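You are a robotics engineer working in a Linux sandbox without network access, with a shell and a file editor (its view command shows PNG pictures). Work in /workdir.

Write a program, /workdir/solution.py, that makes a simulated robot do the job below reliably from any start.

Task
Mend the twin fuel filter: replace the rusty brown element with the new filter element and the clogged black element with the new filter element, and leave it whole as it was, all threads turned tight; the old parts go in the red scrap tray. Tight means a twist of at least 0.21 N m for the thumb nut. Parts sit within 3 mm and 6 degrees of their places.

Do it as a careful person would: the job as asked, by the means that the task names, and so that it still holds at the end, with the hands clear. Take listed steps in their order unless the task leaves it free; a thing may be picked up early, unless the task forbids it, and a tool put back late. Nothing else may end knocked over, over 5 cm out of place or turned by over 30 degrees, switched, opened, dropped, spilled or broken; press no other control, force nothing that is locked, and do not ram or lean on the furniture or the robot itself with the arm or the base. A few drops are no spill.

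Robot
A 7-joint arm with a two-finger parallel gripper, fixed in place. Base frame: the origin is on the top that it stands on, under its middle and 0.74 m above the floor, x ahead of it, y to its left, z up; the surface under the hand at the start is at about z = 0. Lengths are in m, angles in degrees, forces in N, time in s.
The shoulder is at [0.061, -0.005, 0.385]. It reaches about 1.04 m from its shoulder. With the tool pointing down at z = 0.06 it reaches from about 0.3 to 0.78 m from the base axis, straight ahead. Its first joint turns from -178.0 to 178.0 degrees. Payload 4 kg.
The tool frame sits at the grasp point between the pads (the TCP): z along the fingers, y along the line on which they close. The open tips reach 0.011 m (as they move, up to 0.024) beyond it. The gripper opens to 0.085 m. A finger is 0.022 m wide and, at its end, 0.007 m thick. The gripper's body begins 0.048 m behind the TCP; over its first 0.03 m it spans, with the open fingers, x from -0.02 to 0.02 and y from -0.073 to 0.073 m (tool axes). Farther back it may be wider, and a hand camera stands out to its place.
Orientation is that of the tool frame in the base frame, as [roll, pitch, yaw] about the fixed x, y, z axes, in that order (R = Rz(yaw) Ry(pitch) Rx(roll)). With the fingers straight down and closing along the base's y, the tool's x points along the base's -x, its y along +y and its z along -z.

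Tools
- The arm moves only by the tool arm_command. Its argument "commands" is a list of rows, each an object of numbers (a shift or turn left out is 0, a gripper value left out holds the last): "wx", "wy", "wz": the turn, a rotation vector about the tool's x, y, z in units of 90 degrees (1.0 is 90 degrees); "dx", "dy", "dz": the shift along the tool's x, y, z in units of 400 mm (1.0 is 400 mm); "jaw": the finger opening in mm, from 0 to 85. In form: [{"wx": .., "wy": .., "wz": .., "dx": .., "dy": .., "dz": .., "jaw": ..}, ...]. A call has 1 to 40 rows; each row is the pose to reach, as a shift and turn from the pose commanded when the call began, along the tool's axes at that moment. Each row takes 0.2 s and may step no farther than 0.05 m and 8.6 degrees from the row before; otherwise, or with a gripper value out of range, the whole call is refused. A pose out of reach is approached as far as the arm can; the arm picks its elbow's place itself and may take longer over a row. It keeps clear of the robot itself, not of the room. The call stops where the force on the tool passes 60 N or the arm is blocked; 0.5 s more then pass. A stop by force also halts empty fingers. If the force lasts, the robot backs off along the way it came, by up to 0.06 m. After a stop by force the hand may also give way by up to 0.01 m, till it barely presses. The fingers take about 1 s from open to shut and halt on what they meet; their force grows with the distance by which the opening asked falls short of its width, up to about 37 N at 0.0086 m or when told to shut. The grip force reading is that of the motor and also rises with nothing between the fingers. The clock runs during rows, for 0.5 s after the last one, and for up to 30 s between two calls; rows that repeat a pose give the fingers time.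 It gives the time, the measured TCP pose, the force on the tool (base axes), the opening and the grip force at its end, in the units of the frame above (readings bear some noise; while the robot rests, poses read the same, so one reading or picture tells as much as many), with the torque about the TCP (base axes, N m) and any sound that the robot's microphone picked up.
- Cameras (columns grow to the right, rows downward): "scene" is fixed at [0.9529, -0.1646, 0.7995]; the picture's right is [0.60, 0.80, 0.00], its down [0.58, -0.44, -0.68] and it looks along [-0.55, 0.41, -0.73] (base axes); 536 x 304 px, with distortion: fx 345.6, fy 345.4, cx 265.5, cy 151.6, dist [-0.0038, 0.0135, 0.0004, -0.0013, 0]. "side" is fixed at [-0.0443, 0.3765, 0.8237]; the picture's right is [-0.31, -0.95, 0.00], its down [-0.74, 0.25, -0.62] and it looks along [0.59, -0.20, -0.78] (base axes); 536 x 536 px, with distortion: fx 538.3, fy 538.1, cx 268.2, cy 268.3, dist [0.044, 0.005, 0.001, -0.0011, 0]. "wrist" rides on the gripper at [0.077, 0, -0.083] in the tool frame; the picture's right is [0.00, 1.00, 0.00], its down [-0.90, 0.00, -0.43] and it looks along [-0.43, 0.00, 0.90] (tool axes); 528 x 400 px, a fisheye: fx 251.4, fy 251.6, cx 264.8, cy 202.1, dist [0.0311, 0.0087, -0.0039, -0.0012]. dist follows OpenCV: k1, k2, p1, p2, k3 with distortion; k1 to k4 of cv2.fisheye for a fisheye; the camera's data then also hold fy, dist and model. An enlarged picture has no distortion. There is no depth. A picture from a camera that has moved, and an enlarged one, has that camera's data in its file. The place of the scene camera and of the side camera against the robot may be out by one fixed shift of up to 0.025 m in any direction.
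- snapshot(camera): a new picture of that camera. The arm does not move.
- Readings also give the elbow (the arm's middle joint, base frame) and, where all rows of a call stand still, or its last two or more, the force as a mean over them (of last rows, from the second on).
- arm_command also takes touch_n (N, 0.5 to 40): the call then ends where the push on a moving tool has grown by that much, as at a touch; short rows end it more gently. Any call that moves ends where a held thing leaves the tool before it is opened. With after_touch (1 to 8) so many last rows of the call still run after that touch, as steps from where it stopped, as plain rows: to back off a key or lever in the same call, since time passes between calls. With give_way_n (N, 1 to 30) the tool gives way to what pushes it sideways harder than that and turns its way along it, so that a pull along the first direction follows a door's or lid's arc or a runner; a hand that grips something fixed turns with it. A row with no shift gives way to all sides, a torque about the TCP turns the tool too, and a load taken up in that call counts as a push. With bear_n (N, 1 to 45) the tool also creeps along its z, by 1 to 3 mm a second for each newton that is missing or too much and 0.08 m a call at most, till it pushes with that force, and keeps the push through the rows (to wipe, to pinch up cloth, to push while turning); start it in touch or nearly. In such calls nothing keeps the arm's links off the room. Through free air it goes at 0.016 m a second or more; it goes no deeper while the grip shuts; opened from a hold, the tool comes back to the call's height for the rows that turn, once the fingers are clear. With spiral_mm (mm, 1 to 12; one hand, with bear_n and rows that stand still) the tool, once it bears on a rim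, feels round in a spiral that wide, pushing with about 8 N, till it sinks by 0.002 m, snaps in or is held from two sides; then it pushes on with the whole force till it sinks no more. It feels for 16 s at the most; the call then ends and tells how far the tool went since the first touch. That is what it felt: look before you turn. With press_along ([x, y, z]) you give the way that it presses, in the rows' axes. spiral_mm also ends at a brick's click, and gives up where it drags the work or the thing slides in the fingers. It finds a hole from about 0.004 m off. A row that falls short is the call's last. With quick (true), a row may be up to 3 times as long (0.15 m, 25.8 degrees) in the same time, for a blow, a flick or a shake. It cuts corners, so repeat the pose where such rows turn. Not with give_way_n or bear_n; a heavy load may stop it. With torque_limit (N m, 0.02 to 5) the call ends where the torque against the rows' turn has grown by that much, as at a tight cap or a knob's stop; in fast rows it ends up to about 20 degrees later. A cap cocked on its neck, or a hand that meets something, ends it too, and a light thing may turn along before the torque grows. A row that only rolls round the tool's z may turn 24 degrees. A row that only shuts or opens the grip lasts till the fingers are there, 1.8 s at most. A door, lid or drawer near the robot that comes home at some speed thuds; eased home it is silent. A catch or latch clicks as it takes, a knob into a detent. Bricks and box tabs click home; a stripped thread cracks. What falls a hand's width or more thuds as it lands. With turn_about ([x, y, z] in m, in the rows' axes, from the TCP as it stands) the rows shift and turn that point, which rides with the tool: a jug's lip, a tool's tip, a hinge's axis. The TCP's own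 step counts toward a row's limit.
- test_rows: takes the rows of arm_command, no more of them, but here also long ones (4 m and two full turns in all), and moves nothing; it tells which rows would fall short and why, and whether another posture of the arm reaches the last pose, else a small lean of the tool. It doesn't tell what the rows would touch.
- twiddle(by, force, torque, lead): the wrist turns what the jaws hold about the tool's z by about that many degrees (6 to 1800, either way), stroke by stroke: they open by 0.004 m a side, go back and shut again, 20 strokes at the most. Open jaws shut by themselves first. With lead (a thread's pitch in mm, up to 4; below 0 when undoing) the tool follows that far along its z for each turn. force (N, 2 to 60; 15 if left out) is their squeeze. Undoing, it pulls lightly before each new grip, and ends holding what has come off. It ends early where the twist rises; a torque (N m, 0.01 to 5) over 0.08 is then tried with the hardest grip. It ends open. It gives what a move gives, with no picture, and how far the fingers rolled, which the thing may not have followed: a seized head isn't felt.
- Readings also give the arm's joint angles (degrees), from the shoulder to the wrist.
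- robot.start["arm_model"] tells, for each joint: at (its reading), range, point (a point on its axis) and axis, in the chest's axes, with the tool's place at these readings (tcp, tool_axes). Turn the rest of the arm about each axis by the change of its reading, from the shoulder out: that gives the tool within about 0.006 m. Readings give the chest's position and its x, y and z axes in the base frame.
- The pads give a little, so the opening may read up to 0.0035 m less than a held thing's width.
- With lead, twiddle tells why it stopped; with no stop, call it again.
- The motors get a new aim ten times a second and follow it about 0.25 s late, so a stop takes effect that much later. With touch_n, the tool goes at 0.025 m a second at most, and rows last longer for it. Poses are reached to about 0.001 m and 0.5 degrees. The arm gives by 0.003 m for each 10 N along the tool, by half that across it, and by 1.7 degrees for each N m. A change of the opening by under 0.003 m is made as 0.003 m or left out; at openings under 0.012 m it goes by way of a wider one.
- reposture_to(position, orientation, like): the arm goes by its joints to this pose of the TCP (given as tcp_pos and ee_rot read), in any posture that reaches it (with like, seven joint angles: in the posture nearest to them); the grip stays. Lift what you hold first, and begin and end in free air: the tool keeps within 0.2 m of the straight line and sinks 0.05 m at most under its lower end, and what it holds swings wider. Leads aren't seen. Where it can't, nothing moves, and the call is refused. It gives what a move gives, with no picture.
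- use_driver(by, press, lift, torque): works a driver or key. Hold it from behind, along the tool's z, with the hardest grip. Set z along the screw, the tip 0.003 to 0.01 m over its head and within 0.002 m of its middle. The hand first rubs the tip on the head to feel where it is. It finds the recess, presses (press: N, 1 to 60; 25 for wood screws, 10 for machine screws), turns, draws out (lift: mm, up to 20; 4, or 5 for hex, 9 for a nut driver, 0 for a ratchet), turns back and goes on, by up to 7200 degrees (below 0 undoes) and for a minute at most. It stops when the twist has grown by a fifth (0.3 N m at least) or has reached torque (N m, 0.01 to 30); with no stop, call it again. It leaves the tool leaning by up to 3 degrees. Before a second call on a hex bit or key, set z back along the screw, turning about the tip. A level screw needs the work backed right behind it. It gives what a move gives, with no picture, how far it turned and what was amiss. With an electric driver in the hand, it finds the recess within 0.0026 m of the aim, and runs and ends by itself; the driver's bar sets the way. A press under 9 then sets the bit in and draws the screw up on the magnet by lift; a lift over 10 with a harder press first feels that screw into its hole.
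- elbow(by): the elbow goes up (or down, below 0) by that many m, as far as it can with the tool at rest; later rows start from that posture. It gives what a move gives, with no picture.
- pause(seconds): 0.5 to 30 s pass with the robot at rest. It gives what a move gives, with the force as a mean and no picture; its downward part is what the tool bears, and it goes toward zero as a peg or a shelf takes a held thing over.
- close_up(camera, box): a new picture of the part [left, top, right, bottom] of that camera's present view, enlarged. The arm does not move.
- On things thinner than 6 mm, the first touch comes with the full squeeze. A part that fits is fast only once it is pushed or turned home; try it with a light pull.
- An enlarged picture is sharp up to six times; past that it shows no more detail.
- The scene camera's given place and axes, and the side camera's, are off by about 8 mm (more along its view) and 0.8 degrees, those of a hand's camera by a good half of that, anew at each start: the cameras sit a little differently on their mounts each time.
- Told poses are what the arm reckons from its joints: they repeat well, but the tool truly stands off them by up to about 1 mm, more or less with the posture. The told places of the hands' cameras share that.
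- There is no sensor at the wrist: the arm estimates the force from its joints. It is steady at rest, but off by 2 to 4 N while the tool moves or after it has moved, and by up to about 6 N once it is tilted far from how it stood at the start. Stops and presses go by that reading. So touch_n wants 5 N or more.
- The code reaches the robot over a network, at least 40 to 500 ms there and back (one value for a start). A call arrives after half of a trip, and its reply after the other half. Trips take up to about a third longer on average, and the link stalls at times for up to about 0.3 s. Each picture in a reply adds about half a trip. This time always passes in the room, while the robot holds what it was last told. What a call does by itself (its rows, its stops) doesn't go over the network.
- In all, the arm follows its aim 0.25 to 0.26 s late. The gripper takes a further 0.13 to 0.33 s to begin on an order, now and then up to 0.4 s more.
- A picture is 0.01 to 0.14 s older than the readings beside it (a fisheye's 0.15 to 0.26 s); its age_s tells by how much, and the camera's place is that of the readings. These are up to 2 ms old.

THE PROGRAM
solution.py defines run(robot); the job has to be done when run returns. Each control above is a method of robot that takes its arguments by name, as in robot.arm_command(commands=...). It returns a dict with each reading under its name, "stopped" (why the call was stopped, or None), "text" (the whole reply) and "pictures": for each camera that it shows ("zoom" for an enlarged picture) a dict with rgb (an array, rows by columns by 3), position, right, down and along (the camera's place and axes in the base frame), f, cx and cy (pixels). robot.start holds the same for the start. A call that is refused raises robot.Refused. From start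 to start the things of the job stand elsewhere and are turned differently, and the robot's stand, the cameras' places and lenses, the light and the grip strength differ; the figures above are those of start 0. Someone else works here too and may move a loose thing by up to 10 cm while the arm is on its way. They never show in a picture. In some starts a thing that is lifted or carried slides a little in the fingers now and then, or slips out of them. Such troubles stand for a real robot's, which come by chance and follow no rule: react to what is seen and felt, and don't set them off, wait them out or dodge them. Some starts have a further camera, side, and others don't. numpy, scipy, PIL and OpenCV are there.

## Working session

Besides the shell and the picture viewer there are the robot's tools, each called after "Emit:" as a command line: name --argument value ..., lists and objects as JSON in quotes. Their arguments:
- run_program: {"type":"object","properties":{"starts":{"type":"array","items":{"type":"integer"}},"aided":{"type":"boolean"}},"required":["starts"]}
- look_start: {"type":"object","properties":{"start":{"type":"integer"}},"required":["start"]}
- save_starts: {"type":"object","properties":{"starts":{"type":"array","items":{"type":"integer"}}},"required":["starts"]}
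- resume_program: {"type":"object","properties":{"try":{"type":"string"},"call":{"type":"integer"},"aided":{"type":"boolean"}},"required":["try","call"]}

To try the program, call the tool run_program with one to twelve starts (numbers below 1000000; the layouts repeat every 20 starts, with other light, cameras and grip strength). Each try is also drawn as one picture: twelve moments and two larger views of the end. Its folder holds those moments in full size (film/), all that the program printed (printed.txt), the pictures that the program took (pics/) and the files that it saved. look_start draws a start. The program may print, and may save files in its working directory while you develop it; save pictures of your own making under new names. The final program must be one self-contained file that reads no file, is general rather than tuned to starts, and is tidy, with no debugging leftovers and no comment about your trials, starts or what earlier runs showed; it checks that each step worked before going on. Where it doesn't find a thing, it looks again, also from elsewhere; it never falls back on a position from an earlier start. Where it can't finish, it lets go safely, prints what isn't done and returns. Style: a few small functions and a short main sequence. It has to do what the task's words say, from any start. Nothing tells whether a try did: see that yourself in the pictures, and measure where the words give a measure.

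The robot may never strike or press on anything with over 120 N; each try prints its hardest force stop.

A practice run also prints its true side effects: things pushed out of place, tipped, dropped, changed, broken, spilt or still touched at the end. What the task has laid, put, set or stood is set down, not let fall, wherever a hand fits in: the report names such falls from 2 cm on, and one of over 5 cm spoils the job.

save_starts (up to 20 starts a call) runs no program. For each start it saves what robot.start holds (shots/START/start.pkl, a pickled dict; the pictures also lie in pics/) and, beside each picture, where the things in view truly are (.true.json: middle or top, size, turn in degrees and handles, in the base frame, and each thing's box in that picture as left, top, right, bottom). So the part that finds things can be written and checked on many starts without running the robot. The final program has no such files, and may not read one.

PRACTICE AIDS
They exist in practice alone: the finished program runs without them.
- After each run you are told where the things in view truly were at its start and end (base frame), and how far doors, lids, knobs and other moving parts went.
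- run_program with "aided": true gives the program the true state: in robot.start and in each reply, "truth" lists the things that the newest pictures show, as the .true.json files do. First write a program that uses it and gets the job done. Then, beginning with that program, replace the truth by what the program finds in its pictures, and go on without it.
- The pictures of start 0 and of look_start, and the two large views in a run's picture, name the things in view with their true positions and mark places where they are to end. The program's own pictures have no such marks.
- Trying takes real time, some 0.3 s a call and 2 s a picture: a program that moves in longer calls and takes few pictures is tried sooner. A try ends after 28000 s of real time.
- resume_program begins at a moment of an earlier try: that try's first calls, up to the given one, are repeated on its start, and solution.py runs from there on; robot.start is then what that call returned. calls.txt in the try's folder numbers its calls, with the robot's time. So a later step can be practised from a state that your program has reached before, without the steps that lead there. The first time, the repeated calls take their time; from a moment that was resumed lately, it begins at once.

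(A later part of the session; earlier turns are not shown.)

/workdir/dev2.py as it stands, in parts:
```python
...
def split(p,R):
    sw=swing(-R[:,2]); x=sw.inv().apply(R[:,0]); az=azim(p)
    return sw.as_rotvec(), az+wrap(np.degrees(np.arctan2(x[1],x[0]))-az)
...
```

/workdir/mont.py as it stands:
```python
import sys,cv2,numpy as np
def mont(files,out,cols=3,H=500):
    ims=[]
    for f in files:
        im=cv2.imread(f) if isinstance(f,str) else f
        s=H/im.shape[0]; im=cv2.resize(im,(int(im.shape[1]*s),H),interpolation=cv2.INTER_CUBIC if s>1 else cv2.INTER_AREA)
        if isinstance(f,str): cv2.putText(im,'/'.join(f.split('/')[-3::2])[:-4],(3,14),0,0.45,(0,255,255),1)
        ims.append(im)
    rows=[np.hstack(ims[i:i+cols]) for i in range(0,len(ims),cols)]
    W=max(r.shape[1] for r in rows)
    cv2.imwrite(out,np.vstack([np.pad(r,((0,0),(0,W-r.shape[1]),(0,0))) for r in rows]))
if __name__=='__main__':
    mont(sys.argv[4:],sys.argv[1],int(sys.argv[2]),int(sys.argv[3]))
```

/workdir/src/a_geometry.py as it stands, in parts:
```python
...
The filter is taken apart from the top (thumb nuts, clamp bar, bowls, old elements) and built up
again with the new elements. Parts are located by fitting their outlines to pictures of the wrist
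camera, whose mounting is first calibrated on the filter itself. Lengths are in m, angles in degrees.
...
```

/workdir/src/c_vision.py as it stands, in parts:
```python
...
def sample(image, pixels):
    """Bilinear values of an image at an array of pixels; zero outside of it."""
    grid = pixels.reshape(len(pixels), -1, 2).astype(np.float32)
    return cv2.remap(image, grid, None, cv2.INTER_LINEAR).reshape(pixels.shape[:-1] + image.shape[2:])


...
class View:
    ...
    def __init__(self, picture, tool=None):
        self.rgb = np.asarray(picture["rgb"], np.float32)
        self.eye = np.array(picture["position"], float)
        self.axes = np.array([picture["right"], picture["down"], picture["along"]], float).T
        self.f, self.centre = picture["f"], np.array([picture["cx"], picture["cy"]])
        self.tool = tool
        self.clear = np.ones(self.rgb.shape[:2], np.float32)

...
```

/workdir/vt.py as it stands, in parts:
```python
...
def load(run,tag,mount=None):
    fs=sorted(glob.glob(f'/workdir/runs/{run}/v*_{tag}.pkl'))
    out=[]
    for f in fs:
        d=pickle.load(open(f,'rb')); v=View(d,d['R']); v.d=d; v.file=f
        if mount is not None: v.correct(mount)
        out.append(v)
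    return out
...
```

View /workdir/my/a.png

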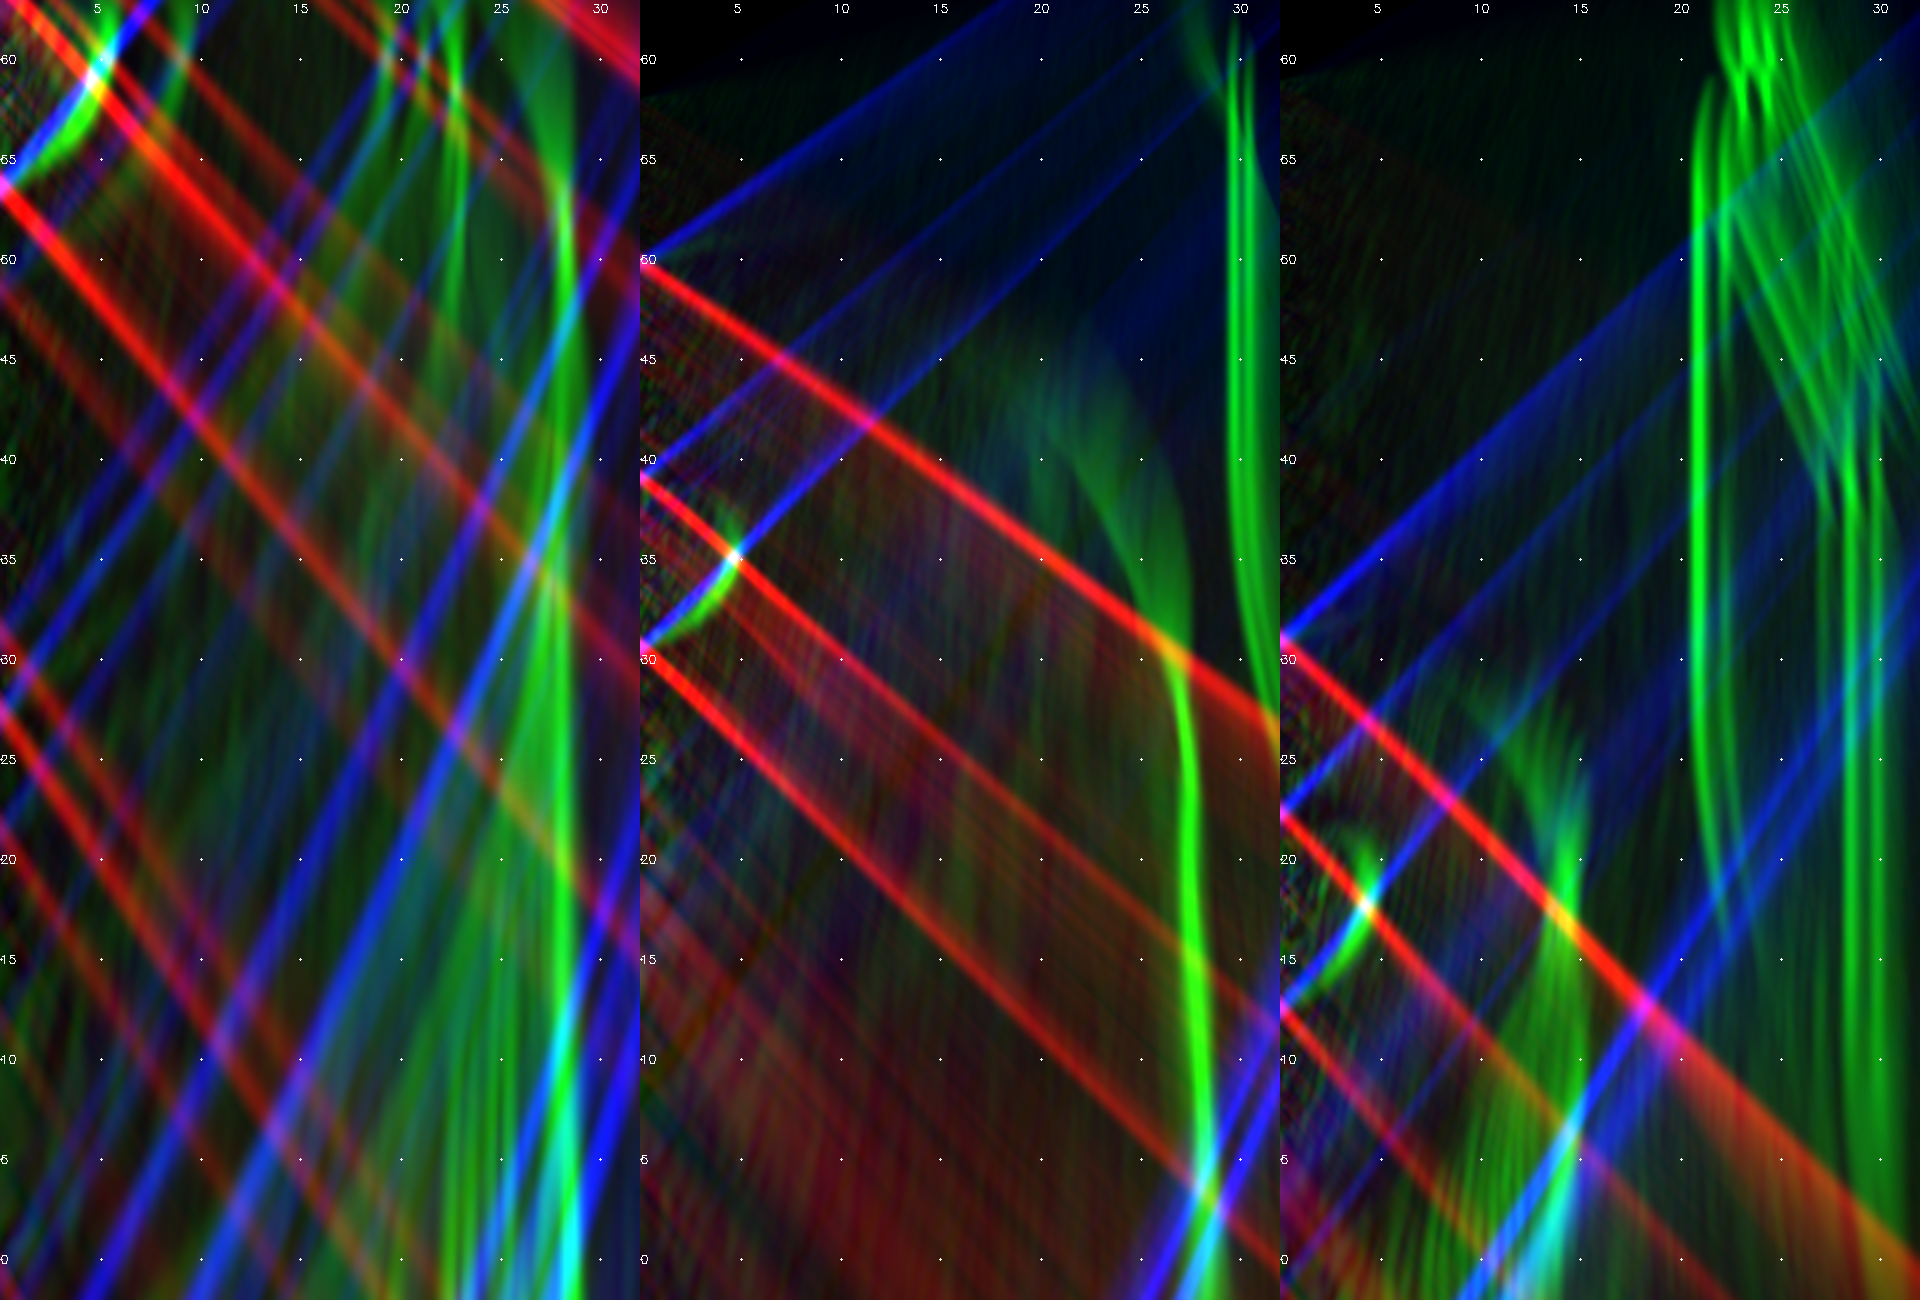

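```bash
cd /workdir && cat > t2.py <<'EOF'
from vt import *
def proj(pic,P):
    A=np.array([pic['right'],pic['down'],pic['along']]).T; c=(P-np.array(pic['position']))@A
    if 'fish' in str(pic.get('model')):
        r=np.hypot(c[...,0],c[...,1]); th=np.arctan2(r,c[...,2]); k=pic['dist']
        d=th*(1+k[0]*th**2+k[1]*th**4+k[2]*th**6+k[3]*th**8); uv=c[...,:2]*(d/r)[...,None]
    else: uv=c[...,:2]/c[...,2:]
    return uv*pic['f']+[pic['cx'],pic['cy']]
ims=[]
xs=np.arange(-0.1,1.0,0.004); ys=np.arange(0.7,-0.7,-0.004)
P=np.stack(np.broadcast_arrays(xs[None],ys[:,None],0.012),-1)
for s in range(20):
    st=pickle.load(open(f'shots/{s}/start.pkl','rb'))
    if s==0: print({k:(v if k!='rgb' else 0) for k,v in st['pictures']['wrist'].items()}); print({k:(v if k!='rgb' else 0) for k,v in st['pictures']['scene'].items()})
    print(s,st['tcp_pos'],st['ee_rot'],list(st['pictures']))
    for cam in('wrist',):
        pic=st['pictures'][cam]
        im=sample(pic['rgb'],proj(pic,P))[:,:,::-1].copy(); cv2.putText(im,str(s),(3,20),0,0.7,(0,255,255),2); ims.append(im)
mont(ims,'my/a.png',7,350)
EOF
python t2.py
```

```text
{'position': array([0.41, 0.24, 0.48]), 'right': array([0., 1., 0.]), 'down': array([ 0.9 , -0.  ,  0.43]), 'along': array([ 0.43, -0.  , -0.9 ]), 'f': 251.4, 'cx': 264.8, 'cy': 202.1, 'fy': 251.6, 'dist': array([ 0.03,  0.01, -0.  , -0.  ]), 'model': 'fisheye', 'age_s': 0.206, 'rgb': 0}
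{'position': array([ 0.95, -0.16,  0.8 ]), 'right': array([0.6, 0.8, 0. ]), 'down': array([ 0.58, -0.44, -0.68]), 'along': array([-0.55,  0.41, -0.73]), 'f': 345.6, 'cx': 265.5, 'cy': 151.6, 'fy': 345.4, 'dist': array([-0.  ,  0.01,  0.  , -0.  ,  0.  ]), 'model': 'radial', 'age_s': 0.028, 'rgb': 0}
0 [0.486, 0.2432, 0.3975] [180.0, 0.0, 180.0] ['scene', 'wrist', 'side']
1 [0.4164, 0.1959, 0.4266] [180.0, 0.1, 180.0] ['scene', 'wrist', 'side']
2 [0.2598, -0.3677, 0.402] [-179.9, 0.1, 179.9] ['scene', 'wrist', 'side']
3 [0.4521, 0.233, 0.4305] [179.9, 0.0, -179.9] ['scene', 'wrist', 'side']
4 [0.4274, 0.3357, 0.3896] [-180.0, 0.0, -179.9] ['scene', 'wrist', 'side']
5 [0.4152, 0.1971, 0.4246] [-180.0, 0.0, -180.0] ['scene', 'wrist', 'side']
6 [0.3225, 0.3283, 0.4443] [179.9, 0.0, -179.9] ['scene', 'wrist', 'side']
7 [0.3103, 0.3385, 0.403] [-180.0, 0.0, -179.9] ['scene', 'wrist', 'side']
8 [0.4224, -0.1817, 0.4146] [180.0, 0.0, 180.0] ['scene', 'wrist', 'side']
9 [0.4232, 0.0429, 0.3878] [180.0, 0.1, 180.0] ['scene', 'wrist', 'side']
10 [0.4107, 0.3559, 0.4064] [-179.9, 0.1, -179.9] ['scene', 'wrist', 'side']
11 [0.2669, 0.3976, 0.4149] [-180.0, 0.0, -180.0] ['scene', 'wrist', 'side']
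12 [0.4731, 0.2077, 0.3617] [180.0, 0.1, -180.0] ['scene', 'wrist', 'side']
13 [0.5245, -0.141, 0.3773] [179.9, 0.1, 179.6] ['scene', 'wrist', 'side']
14 [0.3739, -0.0426, 0.4555] [180.0, 0.0, -180.0] ['scene', 'wrist', 'side']
15 [0.4171, 0.2737, 0.4031] [180.0, 0.0, -180.0] ['scene', 'wrist', 'side']
16 [0.4591, -0.0167, 0.4411] [-179.8, 0.0, 180.0] ['scene', 'wrist', 'side']
17 [0.5144, 0.1749, 0.4418] [180.0, 0.0, 180.0] ['scene', 'wrist', 'side']
18 [0.4526, -0.0802, 0.438] [180.0, -0.1, -179.9] ['scene', 'wrist', 'side']
19 [0.1047, 0.3612, 0.4673] [-180.0, 0.2, -179.5] ['scene', 'wrist', 'side']
```

View /workdir/my/a.png

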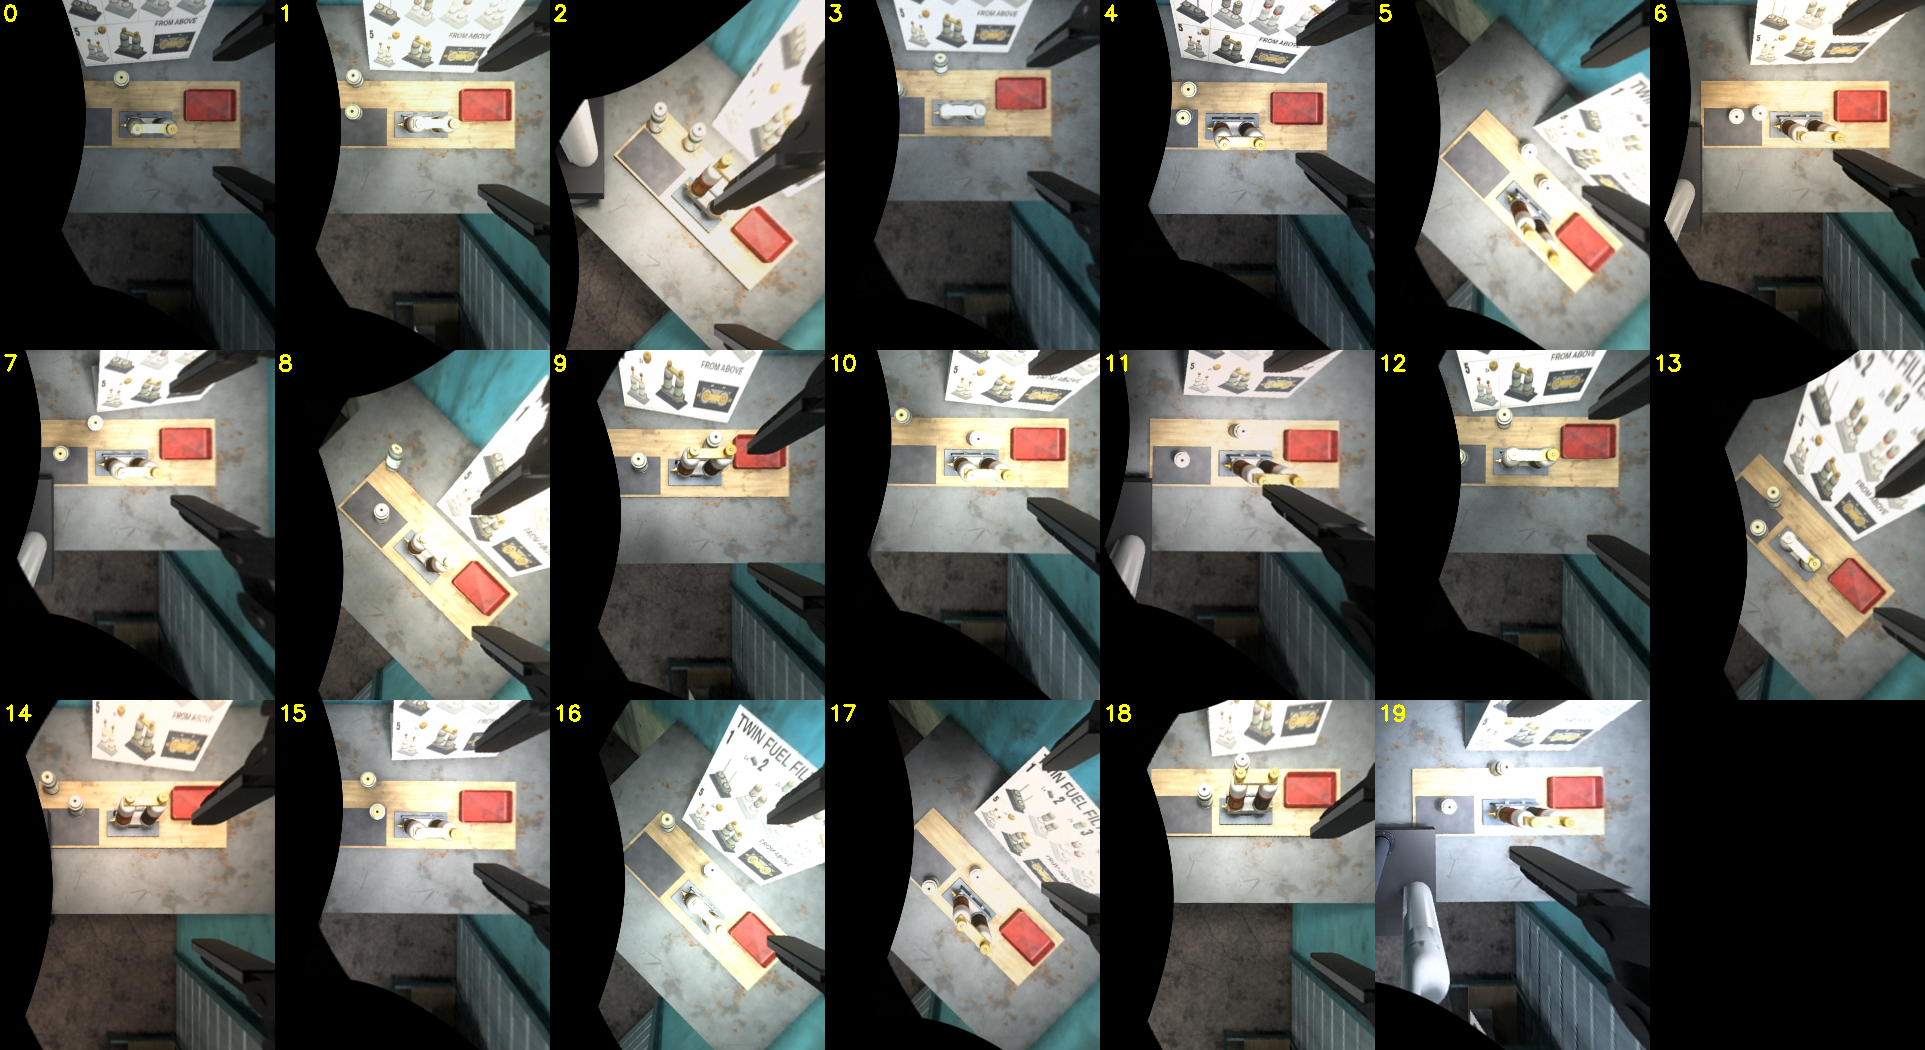

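```bash
cd /workdir && for s in 5 12 15; do echo == $s; grep -A75 -m1 "RAW do" runs/006_start$s/log.txt | awk '/^#/{printf "\n%s", $0} /^ +T/{printf " yaw %s z %s", $NF, $6}' | sed -E 's/p\[[^]]*, ([0-9.]+)\]/z\1/; s/r\[[^]]*, ([-0-9.]+)\]/h\1/; s/\{[^}]*\}//; s/q3,7=//; s/stopped: //' | cut -c1-150 | head -36; done; python - <<'EOF'
import pickle,glob
d=pickle.load(open(glob.glob('/workdir/runs/006_start5/v*cal0.pkl')[0],'rb')); print(list(d))
EOF
```

```text
== 5

#181 442.9s/841 RAW do 13r  | z193.3 h-163.4 F[0.3, -2.3, -2.8] Tz-0.12 w28.1 g39.7 73,-96 yaw -118.0 z 0.174]
#182 449.2s/851 RAW  15r  | z193.4 h137.1 F[-0.5, 0.8, 0.2] Tz-0.02 w28.1 g39.8 -71,96 yaw -118.0 z 0.174]
#183 453.8s/875 RAW do 13r  | z192.1 h-163.5 F[-1.2, -3.7, -0.5] Tz-0.1 w28.1 g39.8 70,-98 yaw -59.0 z 0.173]
#184 461.0s/886 RAW  15r  | z192.1 h137.2 F[-0.8, -0.5, -0.2] Tz-0.03 w28.1 g39.3 -72,95 yaw -60.0 z 0.173]
#185 465.5s/909 RAW do 13r  | z191.1 h-163.0 F[-0.1, -0.7, -1.2] Tz-0.1 w28.1 g39.6 74,-95 yaw 1.0 z 0.172]
#186 471.8s/918 RAW  15r  | z191.2 h137.1 F[0.6, 0.6, -1.1] Tz0.04 w28.1 g40.4 -69,97 yaw 1.0 z 0.172]
#187 476.4s/941 RAW do 13r  | z190.1 h-163.3 F[-2.1, -0.6, -0.4] Tz0.06 w28.1 g40.1 76,-94 yaw 61.0 z 0.171]
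#188 482.7s/950 RAW  15r  | z190.3 h137.2 F[-0.1, 0.6, -0.7] Tz0.09 w28.1 g39.8 -75,93 yaw 61.0 z 0.171]
#189 487.2s/973 RAW do 13r  | z189.1 h-163.4 F[-0.8, -1.4, 0.2] Tz-0.05 w28.1 g39.5 76,-94 yaw 121.0 z 0.17]
#190 493.5s/982 RAW  15r  | z189.3 h137.2 F[-1.4, 0.9, -1.6] Tz-0.02 w28.1 g39.4 -68,97 yaw 121.0 z 0.17]
#191 498.8s/1008 RAW do 13r  | z188.1 h-163.0 F[0.4, 0.3, -0.9] Tz-0.04 w28.1 g39.7 71,-96 yaw -179.0 z 0.169]
#192 505.1s/1017 RAW  15r  | z188.4 h136.9 F[0.6, 0.7, -0.4] Tz0.01 w28.1 g40.0 -72,94 yaw -179.0 z 0.169]
#193 509.6s/1039 RAW do 13r  | z187.2 h-163.2 F[-0.5, 2.0, -0.7] Tz-0.16 w28.1 g39.3 75,-94 yaw -119.0 z 0.168]
#194 515.9s/1048 RAW  15r  | z187.4 h137.3 F[2.1, 0.7, -1.6] Tz-0.01 w28.1 g40.0 -70,96 yaw -119.0 z 0.168]
#195 517.6s/1056 RAW do 13r  | z187.3 h72.2 F[2.3, -1.9, 0.0] Tz-0.38 w28.1 g39.6 -27,63 stopped in row 4: the torque grew by the amount asked; the co
#196 518.8s/1061 pause  | z187.3 h72.7 F[2.2, -2.5, 0.1] Tz-0.39 w28.1 g39.9 -28,63
#197 520.1s/1064 JAW 38 | z187.2 h73.2 F[0.3, -0.6, -0.9] Tz-0.11 w38.4 g0.1 -28,64
#198 522.3s/1065 GO  7r [451.4, -91.0, 187.3]  | z187.2 h27.5 F[0.2, 3.0, -1.6] Tz0.01 w38.4 g0.1 -15,29
#199 523.8s/1068 JAW 0 | z187.3 h27.6 F[0.6, 2.6, -1.2] Tz-0.27 w28.7 g40.0 -15,29 yaw 177.0 z 0.167]
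#200 524.7s/1071 RAW  1r  | z187.2 h26.3 F[0.6, 0.9, -0.3] Tz0.32 w28.7 g39.5 -15,28 yaw 177.0 z 0.167]
#201 526.0s/1074 JAW 40 | z187.2 h25.7 F[0.4, 1.4, -0.6] Tz0.02 w39.9 g0.1 -15,28 yaw 176.0 z 0.167]
#202 530.1s/1076 GO  16r [349.9, -343.0, 87.0]  | z85.3 h-44.5 F[1.0, 2.1, -0.4] Tz-0.06 w50.0 g0.0 3,11 yaw 0.017]} z [0.35,
#204 531.9s/1077 GO  4r [350.0, -343.0, 27.5]  | z27.8 h-44.5 F[0.9, -0.1, -0.8] Tz-0.02 w50.0 g0.1 2,11
#206 534.0s/1079 JAW 0 | z28.0 h-44.5 F[1.4, 1.5, -0.5] Tz-0.09 w28.7 g40.0 2,11 yaw 12.0 z 0.009]
#207 540.7s/1085 GO  30r [516.8, -156.3, 210.0]  | z209.3 h131.1 F[0.9, 0.8, -0.7] Tz0.0 w28.7 g39.8 -41,122 yaw -172.0 z 0.19] yaw -172.0 z 0.19]
#209 541.9s/1087 GO  1r [515.9, -155.6, 209.6]  | z209.1 h131.0 F[1.1, 0.0, -2.1] Tz0.08 w28.7 g39.6 -41,122 yaw -172.0 z 0.19]
#210 543.6s/1091 GO  1r [515.9, -155.6, 190.0]  | z194.4 h131.0 F[0.5, 0.0, 0.9] Tz0.05 w28.7 g39.7 -40,121 stopped in row 1: the force on the tool ch
#211 548.5s/1107 RAW do 13r  | z193.3 h-168.9 F[-0.8, -1.4, -1.5] Tz-0.02 w28.7 g39.6 70,-103 yaw -113.0 z 0.174]
#212 555.0s/1114 RAW  15r  | z193.5 h131.2 F[0.5, 0.6, -1.0] Tz0.02 w28.7 g39.8 -66,105 yaw -113.0 z 0.174]
#213 559.9s/1131 RAW do 13r  | z192.2 h-169.0 F[0.8, 0.0, -1.0] Tz0.02 w28.7 g39.4 67,-105 yaw -53.0 z 0.173]
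#214 566.4s/1138 RAW  15r  | z192.6 h131.1 F[-1.7, 0.4, 0.1] Tz0.05 w28.7 g39.7 -66,104 yaw -53.0 z 0.173]
#215 571.1s/1154 RAW do 13r  | z191.7 h-169.0 F[0.1, -0.4, -1.4] Tz0.01 w28.7 g39.2 67,-105 yaw 6.0 z 0.172]
#216 577.5s/1161 RAW  15r  | z191.6 h131.1 F[0.9, 0.0, -1.3] Tz-0.01 w28.7 g40.6 -67,104 yaw 6.0 z 0.172]
#217 582.2s/1177 RAW do 13r  | z190.2 h-169.1 F[2.3, 0.4, -1.8] Tz-0.04 w28.7 g39.7 73,-102 yaw 66.0 z 0.171]
#218 588.9s/1184 RAW  15r  | z190.6 h131.0 F[2.6, 2.3, -0.1] Tz-0.06 w28.7 g39.4 -69,103 yaw 66.0 z 0.171]
== 12

#197 455.2s/919 RAW do 11r  | z193.0 h-85.8 F[-0.1, -1.1, -6.1] Tz-0.33 w28.1 g38.9 67,-73 yaw -10.0 z 0.174]
#198 460.7s/927 RAW  13r  | z193.3 h154.5 F[0.9, 0.8, -2.3] Tz-0.16 w28.1 g38.9 -62,75 yaw -11.0 z 0.174]
#199 465.1s/948 RAW do 11r  | z192.3 h-86.0 F[1.5, -1.6, -0.5] Tz-0.38 w28.1 g38.8 65,-74 yaw 109.0 z 0.173]
#200 470.5s/956 RAW  13r  | z192.7 h154.4 F[1.2, -1.0, -0.6] Tz-0.21 w28.1 g39.0 -67,72 yaw 109.0 z 0.173]
#201 476.0s/982 RAW do 11r  | z191.7 h-85.9 F[3.3, -2.9, -1.0] Tz-0.32 w28.1 g38.9 68,-72 yaw -131.0 z 0.172]
#202 481.5s/989 RAW  13r  | z192.4 h154.1 F[-1.0, -0.9, -0.3] Tz-0.24 w28.1 g38.7 -67,72 yaw -131.0 z 0.172]
#203 485.2s/1006 RAW do 11r  | z191.1 h-85.9 F[0.1, -4.5, -0.9] Tz-0.34 w28.1 g39.0 68,-72 yaw -11.0 z 0.172]
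#204 490.7s/1014 RAW  13r  | z191.5 h154.3 F[-0.2, -2.0, -0.6] Tz-0.42 w28.1 g38.6 -68,71 yaw -11.0 z 0.172]
#205 491.8s/1018 RAW do 11r  | z191.4 h143.0 F[1.1, -1.0, 0.9] Tz-0.21 w28.1 g38.9 -61,64 stopped in row 2: the torque grew by the amount asked; the c
#206 492.9s/1023 pause  | z191.4 h143.2 F[1.0, -0.6, 0.4] Tz-0.21 w28.1 g38.6 -61,64
#207 494.1s/1026 JAW 38 | z191.4 h143.2 F[0.9, -0.7, 0.2] Tz-0.18 w38.2 g0.0 -61,64
#208 496.8s/1027 GO  10r [433.2, 255.5, 191.4]  | z191.7 h74.5 F[0.2, 0.8, -1.6] Tz-0.31 w38.2 g0.0 -45,6
#209 498.2s/1030 JAW 0 | z191.8 h74.6 F[1.0, 1.0, -1.9] Tz-0.29 w28.9 g38.8 -45,6 yaw -22.0 z 0.172]
#210 499.1s/1033 RAW  1r  | z191.8 h72.4 F[4.8, 0.3, -1.7] Tz-0.3 w28.9 g38.6 -45,5 yaw -24.0 z 0.172]
#211 499.9s/1036 RAW  1r  | z191.8 h70.7 F[1.6, 0.1, -1.7] Tz-0.36 w28.9 g39.1 -44,3 yaw -26.0 z 0.172]
#212 500.8s/1042 RAW  1r  | z191.8 h68.5 F[0.2, 0.4, -1.9] Tz-0.26 w28.9 g38.7 -44,2 yaw -28.0 z 0.172]
#213 501.6s/1045 RAW  1r  | z191.8 h66.5 F[-0.8, -0.1, -2.3] Tz-0.2 w28.9 g38.8 -43,0 yaw -30.0 z 0.172]
#214 502.4s/1048 RAW  1r  | z191.8 h64.7 F[0.6, -1.3, -2.1] Tz-0.33 w28.9 g38.9 -43,-1 yaw -32.0 z 0.172]
#215 503.3s/1052 RAW  1r  | z191.8 h54.5 F[-0.4, 0.8, -2.0] Tz-0.4 w28.9 g38.9 -40,-10 yaw -42.0 z 0.172]
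#216 504.1s/1055 RAW  1r  | z191.7 h44.2 F[0.0, -1.0, -2.2] Tz-0.44 w28.9 g38.2 -37,-18 yaw -52.0 z 0.171]
#217 505.0s/1059 RAW  1r  | z191.7 h34.2 F[3.7, -2.1, -2.2] Tz-0.49 w28.9 g38.5 -34,-26 yaw -63.0 z 0.171]
#218 505.9s/1063 RAW  1r  | z191.7 h24.5 F[2.2, -1.7, -0.4] Tz-0.36 w28.9 g38.6 -31,-33 yaw -72.0 z 0.171]
#219 506.7s/1066 RAW  1r  | z191.6 h14.3 F[0.6, -1.4, -1.2] Tz-0.19 w28.9 g38.8 -30,-42 yaw -82.0 z 0.171]
#220 507.6s/1070 RAW  1r  | z191.6 h4.4 F[0.2, -1.2, -3.1] Tz-0.2 w28.9 g38.5 -27,-50 yaw -92.0 z 0.171]
#221 508.4s/1073 RAW  1r  | z191.5 h-5.7 F[0.6, -2.9, -1.7] Tz-0.18 w28.9 g39.0 -24,-58 yaw -103.0 z 0.171]
#222 509.2s/1076 RAW  1r  | z191.5 h-15.4 F[0.9, -2.7, -1.9] Tz-0.2 w28.9 g39.3 -21,-65 yaw -112.0 z 0.171]
#223 510.1s/1080 RAW  1r  | z191.4 h-25.6 F[1.3, -1.7, -1.5] Tz-0.25 w28.9 g38.5 -18,-74 yaw -123.0 z 0.171]
#224 511.3s/1082 JAW 40 | z191.4 h-25.7 F[-0.1, -0.4, -1.3] Tz-0.26 w39.8 g0.1 -18,-74 yaw -123.0 z 0.171]
#225 514.3s/1084 GO  12r [540.0, 5.0, 87.0]  | z86.1 h0.0 F[-0.9, -0.7, -0.4] Tz-0.16 w49.5 g0.0 -18,-21 yaw 0.017]} z [0.54,
#227 516.0s/1085 GO  4r [540.0, 3.0, 27.5]  | z27.0 h0.0 F[-0.2, 0.3, -1.7] Tz-0.27 w49.5 g0.0 -15,-23
#229 518.1s/1087 JAW 0 | z27.0 h0.0 F[-0.4, -0.9, -2.1] Tz-0.34 w28.1 g38.6 -15,-23 yaw 75.0 z 0.009]
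#230 523.9s/1094 GO  26r [526.0, 255.0, 210.0]  | z209.0 h148.8 F[-0.4, -0.8, -1.5] Tz-0.29 w28.1 g39.3 -58,84 yaw -136.0 z 0.191] yaw -136.0 z 0.191]
#232 525.0s/1095 GO  1r [525.6, 255.5, 209.5]  | z209.0 h148.7 F[-0.3, -1.0, -2.0] Tz-0.28 w28.1 g38.5 -58,84 yaw -136.0 z 0.191]
#233 526.7s/1099 GO  1r [525.6, 255.5, 190.0]  | z193.6 h148.7 F[-0.1, -0.3, -0.4] Tz-0.24 w28.1 g39.0 -57,84 stopped in row 1: the force on the tool 
#234 532.3s/1125 RAW do 11r  | z192.5 h-91.5 F[1.2, -0.6, -3.1] Tz-0.11 w28.1 g38.7 61,-82 yaw -16.0 z 0.174]
== 15

#195 441.8s/880 RAW do 11r  | z193.5 h-91.2 F[0.7, -1.5, -0.7] Tz0.34 w28.1 g33.7 72,-68 yaw -16.0 z 0.174]
#196 447.0s/887 RAW  13r  | z193.4 h148.9 F[0.2, -0.3, -0.4] Tz0.29 w28.1 g34.0 -67,70 yaw -16.0 z 0.174]
#197 450.6s/906 RAW do 11r  | z193.0 h-91.2 F[-0.2, -1.3, 0.6] Tz0.11 w28.1 g33.5 70,-69 yaw 104.0 z 0.173]
#198 455.8s/913 RAW  13r  | z192.5 h148.9 F[-0.5, -0.1, 1.2] Tz0.13 w28.1 g34.1 -66,71 yaw 104.0 z 0.173]
#199 459.6s/933 RAW do 11r  | z192.1 h-91.1 F[0.9, 1.2, 1.6] Tz0.21 w28.1 g34.0 69,-70 yaw -136.0 z 0.172]
#200 465.1s/941 RAW  13r  | z191.7 h149.1 F[0.4, 0.4, -0.2] Tz0.14 w28.1 g34.1 -70,68 yaw -136.0 z 0.172]
#201 468.7s/958 RAW do 11r  | z191.3 h-91.4 F[-1.4, 2.0, 0.6] Tz0.19 w28.1 g33.6 70,-69 yaw -16.0 z 0.172]
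#202 474.4s/966 RAW  13r  | z190.5 h148.9 F[2.3, 0.6, 0.1] Tz0.16 w28.1 g34.1 -68,69 yaw -16.0 z 0.172]
#203 479.2s/989 RAW do 11r  | z190.1 h-91.2 F[1.2, 2.8, -0.4] Tz0.31 w28.1 g33.7 65,-72 yaw 104.0 z 0.171]
#204 484.4s/996 RAW  13r  | z189.9 h148.7 F[1.8, -0.6, 0.5] Tz0.07 w28.1 g33.9 -65,71 yaw 104.0 z 0.171]
#205 486.3s/1005 RAW do 11r  | z189.8 h90.8 F[2.3, -1.0, -1.0] Tz0.23 w28.1 g33.6 -24,44 stopped in row 3: the torque grew by the amount asked; the co
#206 487.5s/1009 pause  | z189.8 h90.9 F[2.2, -0.9, -0.8] Tz0.21 w28.1 g34.2 -24,44
#207 488.5s/1011 JAW 38 | z189.8 h90.9 F[2.0, -1.0, -0.9] Tz0.23 w38.4 g0.1 -24,44
#208 489.7s/1011 GO  3r [434.2, 203.8, 189.8]  | z189.9 h68.9 F[1.2, -0.3, -0.8] Tz0.17 w38.4 g0.0 -18,27
#209 491.1s/1015 JAW 0 | z189.7 h69.0 F[0.8, -0.4, -0.5] Tz0.14 w28.8 g33.5 -18,27 yaw 46.0 z 0.171]
#210 492.0s/1018 RAW  1r  | z189.7 h67.0 F[1.7, -1.1, -1.3] Tz0.14 w28.8 g33.8 -17,25 yaw 44.0 z 0.171]
#211 492.8s/1021 RAW  1r  | z189.7 h64.7 F[0.7, -0.4, -0.9] Tz0.15 w28.8 g33.8 -16,23 yaw 42.0 z 0.171]
#212 493.6s/1024 RAW  1r  | z189.6 h62.7 F[-0.1, -0.3, -1.6] Tz0.14 w28.8 g33.4 -16,22 yaw 40.0 z 0.171]
#213 494.6s/1027 RAW  1r  | z189.6 h60.9 F[0.8, -1.4, -1.5] Tz0.09 w28.8 g33.9 -15,20 yaw 38.0 z 0.171]
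#214 495.4s/1030 RAW  1r  | z189.6 h58.7 F[1.8, -0.3, -0.6] Tz0.12 w28.8 g33.8 -15,19 yaw 36.0 z 0.171]
#215 496.2s/1033 RAW  1r  | z189.6 h48.9 F[0.9, 0.2, 0.0] Tz0.16 w28.8 g33.9 -12,11 yaw 26.0 z 0.171]
#216 497.1s/1036 RAW  1r  | z189.5 h38.9 F[0.7, 0.8, 0.3] Tz0.15 w28.8 g33.9 -9,3 yaw 16.0 z 0.17]
#217 497.9s/1042 RAW  1r  | z189.5 h28.8 F[1.9, 0.4, -0.7] Tz0.09 w28.8 g33.9 -6,-5 yaw 6.0 z 0.17]
#218 498.7s/1045 RAW  1r  | z189.5 h19.0 F[0.1, -0.9, 0.3] Tz0.07 w28.8 g33.3 -4,-12 yaw -4.0 z 0.17]
#219 499.6s/1048 RAW  1r  | z189.4 h8.8 F[-1.6, -1.0, 0.6] Tz0.21 w28.8 g33.7 -1,-20 yaw -14.0 z 0.17]
#220 500.4s/1052 RAW  1r  | z189.4 h-1.0 F[-0.7, 0.1, -0.1] Tz0.09 w28.8 g33.9 2,-28 yaw -24.0 z 0.17]
#221 501.2s/1055 RAW  1r  | z189.4 h-11.3 F[0.5, 1.4, 0.8] Tz0.15 w28.8 g33.8 5,-36 yaw -34.0 z 0.17]
#222 502.1s/1058 RAW  1r  | z189.4 h-21.0 F[0.3, 1.7, -1.7] Tz0.16 w28.8 g34.1 8,-44 yaw -44.0 z 0.17]
#223 502.9s/1061 RAW  1r  | z189.3 h-31.1 F[-0.1, 3.5, -1.2] Tz0.19 w28.8 g33.6 10,-52 yaw -54.0 z 0.17]
#224 504.1s/1064 JAW 40 | z190.5 h-31.1 F[0.3, 1.1, -1.0] Tz0.05 w39.6 g0.0 10,-52 yaw -54.0 z 0.17]
#225 507.2s/1065 GO  12r [540.0, -45.0, 87.0]  | z87.2 h0.0 F[1.0, -1.1, 1.1] Tz0.12 w49.7 g0.0 4,10 yaw 0.017]} z [0.542,
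#227 508.9s/1067 GO  4r [542.0, -45.0, 27.5]  | z26.8 h0.0 F[1.0, -0.5, 0.9] Tz0.18 w49.7 g0.0 3,11
#229 510.7s/1069 JAW 0 | z27.3 h0.0 F[0.8, -0.4, 1.0] Tz0.19 w28.1 g33.4 3,11 yaw 74.0 z 0.009]
#230 516.3s/1075 GO  25r [526.0, 205.0, 210.0]  | z210.1 h143.6 F[0.9, -1.3, -1.2] Tz0.22 w28.1 g33.8 -31,99 yaw -142.0 z 0.192] yaw -142.0 z 0.192]
#232 517.3s/1077 GO  1r [525.7, 205.0, 210.0]  | z210.5 h143.6 F[1.0, -0.6, -0.3] Tz0.18 w28.1 g33.8 -31,99 yaw -142.0 z 0.192]
['position', 'right', 'down', 'along', 'f', 'cx', 'cy', 'age_s', 'rgb', 'tcp', 'R', 'width', 'truth', 'tag', 'q']
```

```bash
cd /workdir && cat > tq.py <<'EOF'
import re,glob
for f in sorted(glob.glob('runs/006_start*/log.txt')):
    L=open(f).read().split('\n'); out=None
    for i,l in enumerate(L):
        if not l.startswith('#'): continue
        h=float(re.search(r' r\[[^\]]*, ([-\d.]+)\]',l).group(1)); tz=float(re.search(r'Tz([-\d.]+)',l).group(1))
        m=re.search(r'yaw ([-\d.]+)$',L[i+1]) if 'nut' in L[i+1] else None
        if 'RAW do' in l and out is None: out=[]; tot=0; y0=ylast
        if m:
            y=float(m.group(1))
            if out is not None:
                d=(ylast-y+20)%360-20; tot+=d
                if 'RAW  1r' in l or 'stopped' in l: out.append(f'{tot:.0f}:{tz}')
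                elif 'RAW do' in l: base=tz
            ylast=y
        if 'JAW 40' in l and out is not None: print(f[9:16],'base',base,' '.join(out),'open',tz,'yaw',ylast); out=None
EOF
python tq.py
```

```text
start0/ base 0.06 534:-0.04 536:-0.04 538:-0.01 540:0.03 541:0.04 544:-0.05 553:-0.19 563:-0.09 573:0.07 583:-0.07 593:0.07 603:0.07 613:0.11 622:-0.07 633:-0.01 open -0.01 yaw -49.0
start0/ base 0.07 480:0.15 482:0.0 484:0.05 486:0.09 487:0.07 489:0.02 500:0.02 510:0.06 520:0.08 529:-0.01 539:0.11 549:-0.02 559:0.0 569:-0.03 579:-0.09 open -0.05 yaw 0.0
start10 base -0.03 1186:-0.03 1188:0.06 1190:0.03 1192:0.06 1194:0.11 1196:-0.01 1206:0.12 1217:0.05 1227:0.03 1237:0.08 1247:0.05 1257:0.11 1267:0.13 1277:0.0 1287:0.05 open 0.09 yaw 22.0
start10 base 0.01 640:-0.11 641:-0.02 643:0.04 645:0.04 647:-0.05 649:0.02 659:0.08 669:0.0 680:-0.03 689:-0.07 699:-0.09 709:-0.06 719:-0.13 729:0.01 739:0.03 open 0.07 yaw -156.0
start11 base 0.03 382:-0.09 383:-0.04 385:-0.09 387:-0.14 389:-0.06 391:-0.02 401:-0.02 411:-0.08 421:0.12 431:-0.06 441:-0.03 451:-0.03 461:0.09 471:0.02 481:0.0 open -0.01 yaw 108.0
start12 base -0.34 972:-0.21 974:-0.3 976:-0.36 978:-0.26 980:-0.2 982:-0.33 992:-0.4 1002:-0.44 1013:-0.49 1022:-0.36 1032:-0.19 1042:-0.2 1053:-0.18 1062:-0.2 1073:-0.25 open -0.26 yaw -123.0
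start12 base -0.11 315:-0.1 317:-0.13 319:-0.17 321:-0.17 323:-0.2 325:-0.21 335:-0.09 345:-0.13 355:-0.26 365:-0.18 375:-0.09 385:-0.21 395:-0.26 405:-0.22 415:-0.46 open -0.15 yaw 169.0
start13 base 0.11 859:0.08 861:0.14 864:0.22 865:0.14 867:0.11 870:0.12 879:0.07 889:0.07 899:0.06 909:0.17 919:0.07 929:0.29 940:0.22 949:0.08 959:0.07 open 0.06 yaw -57.0
start13 base 0.18 1476:-0.05 1478:0.11 1480:0.13 1482:0.09 1484:0.15 1486:0.13 1496:0.08 1506:0.11 1516:0.02 1527:0.02 1536:-0.03 1546:0.03 1556:-0.01 1567:0.0 1576:0.12 open 0.12 yaw 40.0
start14 base -0.01 2074:0.07 2076:-0.02 2079:0.02 2080:0.03 2082:0.02 2085:0.05 2094:0.15 2105:0.05 2114:0.08 2125:0.14 2134:0.14 2145:0.09 2154:0.26 2164:0.22 2173:0.25 open 0.06 yaw -146.0
start14 base 0.1 360:-0.06 361:0.05 363:0.03 366:-0.06 368:-0.09 369:-0.07 380:0.0 390:0.17 399:0.11 410:0.08 419:0.1 429:0.1 440:0.01 449:-0.11 459:0.01 open -0.04 yaw 122.0
start15 base 0.31 1258:0.23 1260:0.14 1262:0.15 1264:0.14 1266:0.09 1268:0.12 1278:0.16 1288:0.15 1298:0.09 1308:0.07 1318:0.21 1328:0.09 1338:0.15 1348:0.16 1358:0.19 open 0.05 yaw -54.0
start15 base 0.22 656:0.38 658:0.25 660:0.18 662:0.14 664:0.2 666:0.13 676:0.19 686:0.11 696:0.19 706:0.19 716:0.19 726:0.19 736:0.21 746:0.01 756:0.01 open 0.02 yaw -178.0
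start16 base 0.08 784:0.08 786:0.14 788:0.21 790:0.12 792:0.1 794:0.06 804:0.18 814:0.06 824:0.06 834:0.08 844:0.25 854:0.19 864:0.22 874:0.18 884:0.18 open 0.17 yaw 18.0
start16 base 0.13 514:0.14 514:0.11 514:0.15 514:0.15 514:0.11 514:0.02 514:0.17 514:0.18 514:0.11 514:0.14 514:0.07 514:0.08 514:0.15 514:0.2 514:0.15 open 0.13 yaw 21.0
start17 base -0.15 947:-0.24 949:-0.1 951:-0.18 953:-0.12 955:-0.07 957:-0.04 967:-0.08 977:-0.15 988:-0.06 998:-0.07 1007:-0.06 1018:-0.14 1028:-0.03 1038:-0.16 1048:-0.05 open -0.04 yaw -147.0
start17 base -0.09 920:-0.08 922:-0.2 924:-0.16 926:-0.15 928:-0.1 930:-0.18 940:-0.15 950:-0.13 960:-0.01 970:-0.23 980:-0.08 990:-0.08 1000:-0.07 1010:-0.07 1020:-0.09 open -0.13 yaw -124.0
start4/ base -0.02 1865:-0.06 1867:-0.01 1869:-0.07 1871:-0.1 1873:-0.13 1875:-0.03 1885:-0.1 1895:-0.06 1905:-0.1 1915:-0.05 1925:-0.12 1935:-0.12 1945:-0.12 1955:-0.13 1965:-0.2 open -0.17 yaw 63.0
start4/ base -0.09 531:-0.1 533:0.14 535:0.09 537:0.08 539:-0.05 541:-0.02 551:0.01 561:-0.15 571:0.0 581:-0.17 591:-0.09 601:0.0 611:-0.15 621:-0.08 631:0.08 open -0.03 yaw -6.0
start5/ base -0.16 2166:-0.38 2165:0.32 open 0.02 yaw 176.0
start5/ base 0.03 2170:-0.28 2172:0.21 2172:0.08 2172:0.02 2172:0.25 2173:0.1 2182:0.26 2191:0.31 2200:0.26 2209:0.49 2218:0.56 2223:0.48 2223:0.31 2223:0.22 2223:0.46 open -0.06 yaw 125.0
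```

```bash
cd /workdir && ls -d runs/007*; cat solution.py; for d in runs/007*; do echo $d; cat $d/printed.txt | cut -c1-900 | head -8; done
```

```text
runs/007_start10
runs/007_start11
runs/007_start14
runs/007_start4
runs/007_start7
import sys,os,time,traceback; sys.path.insert(0,'/workdir')
from dev2 import *
LEAN=0
def job(robot):
    a=Arm(robot)
    bar=a.things('clamp bar')[0]; C=at(bar['centre'],0); yaw=bar['yaw']; U=hv(yaw); V=hv(yaw+90)
    P=np.array(max(a.things('new'),key=lambda t:np.linalg.norm(t['centre']-C))['centre'])
    a.post(at(P,0.3),azim(P))
    for k in range(10):
        lean=LEAN if k else 0
        R=down(yaw+(90 if k==0 else -45 if not lean else 45))@Rot.from_euler('y',lean,degrees=True).as_matrix()
        off=0.038*UP if not lean else 0.011*UP-R@[0.003,0,0.005]
        a.path([(P+off+0.06*UP,R),(P+off,R)],jaw=75); a.jaw(0); a.snap('g'); a.rel('new')
        Q=C-0.2*V+(0.05+0.15*(k%2))*U
        R=down(yaw+(-45 if not LEAN else 45))@Rot.from_euler('y',lean,degrees=True).as_matrix()
        for p,r,st in [(a.ap+0.03*UP,None,0.015),(at(P,0.26),None,0.04),(at(Q,0.26),R,0.04),(Q+off+0.036*UP,R,0.04)]:
            res=a.go(p,r,step=st); a.rel('new')
            if res['stopped']: break
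        else:
            a.go(Q+off+0.02*UP,touch_n=6)
        a.jaw(80); a.go(a.ap+0.06*UP); a.snap('after'); t=a.rel('new'); P=np.array(t['centre'])
        if t['tilt']>5: a.call('pause',seconds=3); a.rel('new'); break
def run(robot):
    out=sys.stdout; sys.stdout=open('log.txt','w',buffering=1)
    try: job(robot)
    except Exception as e:
        traceback.print_exc(file=sys.stdout); print('FAILED',repr(e)[:200],file=out)
    sys.stdout=out
runs/007_start10
runs/007_start11
runs/007_start14
runs/007_start4
runs/007_start7
```

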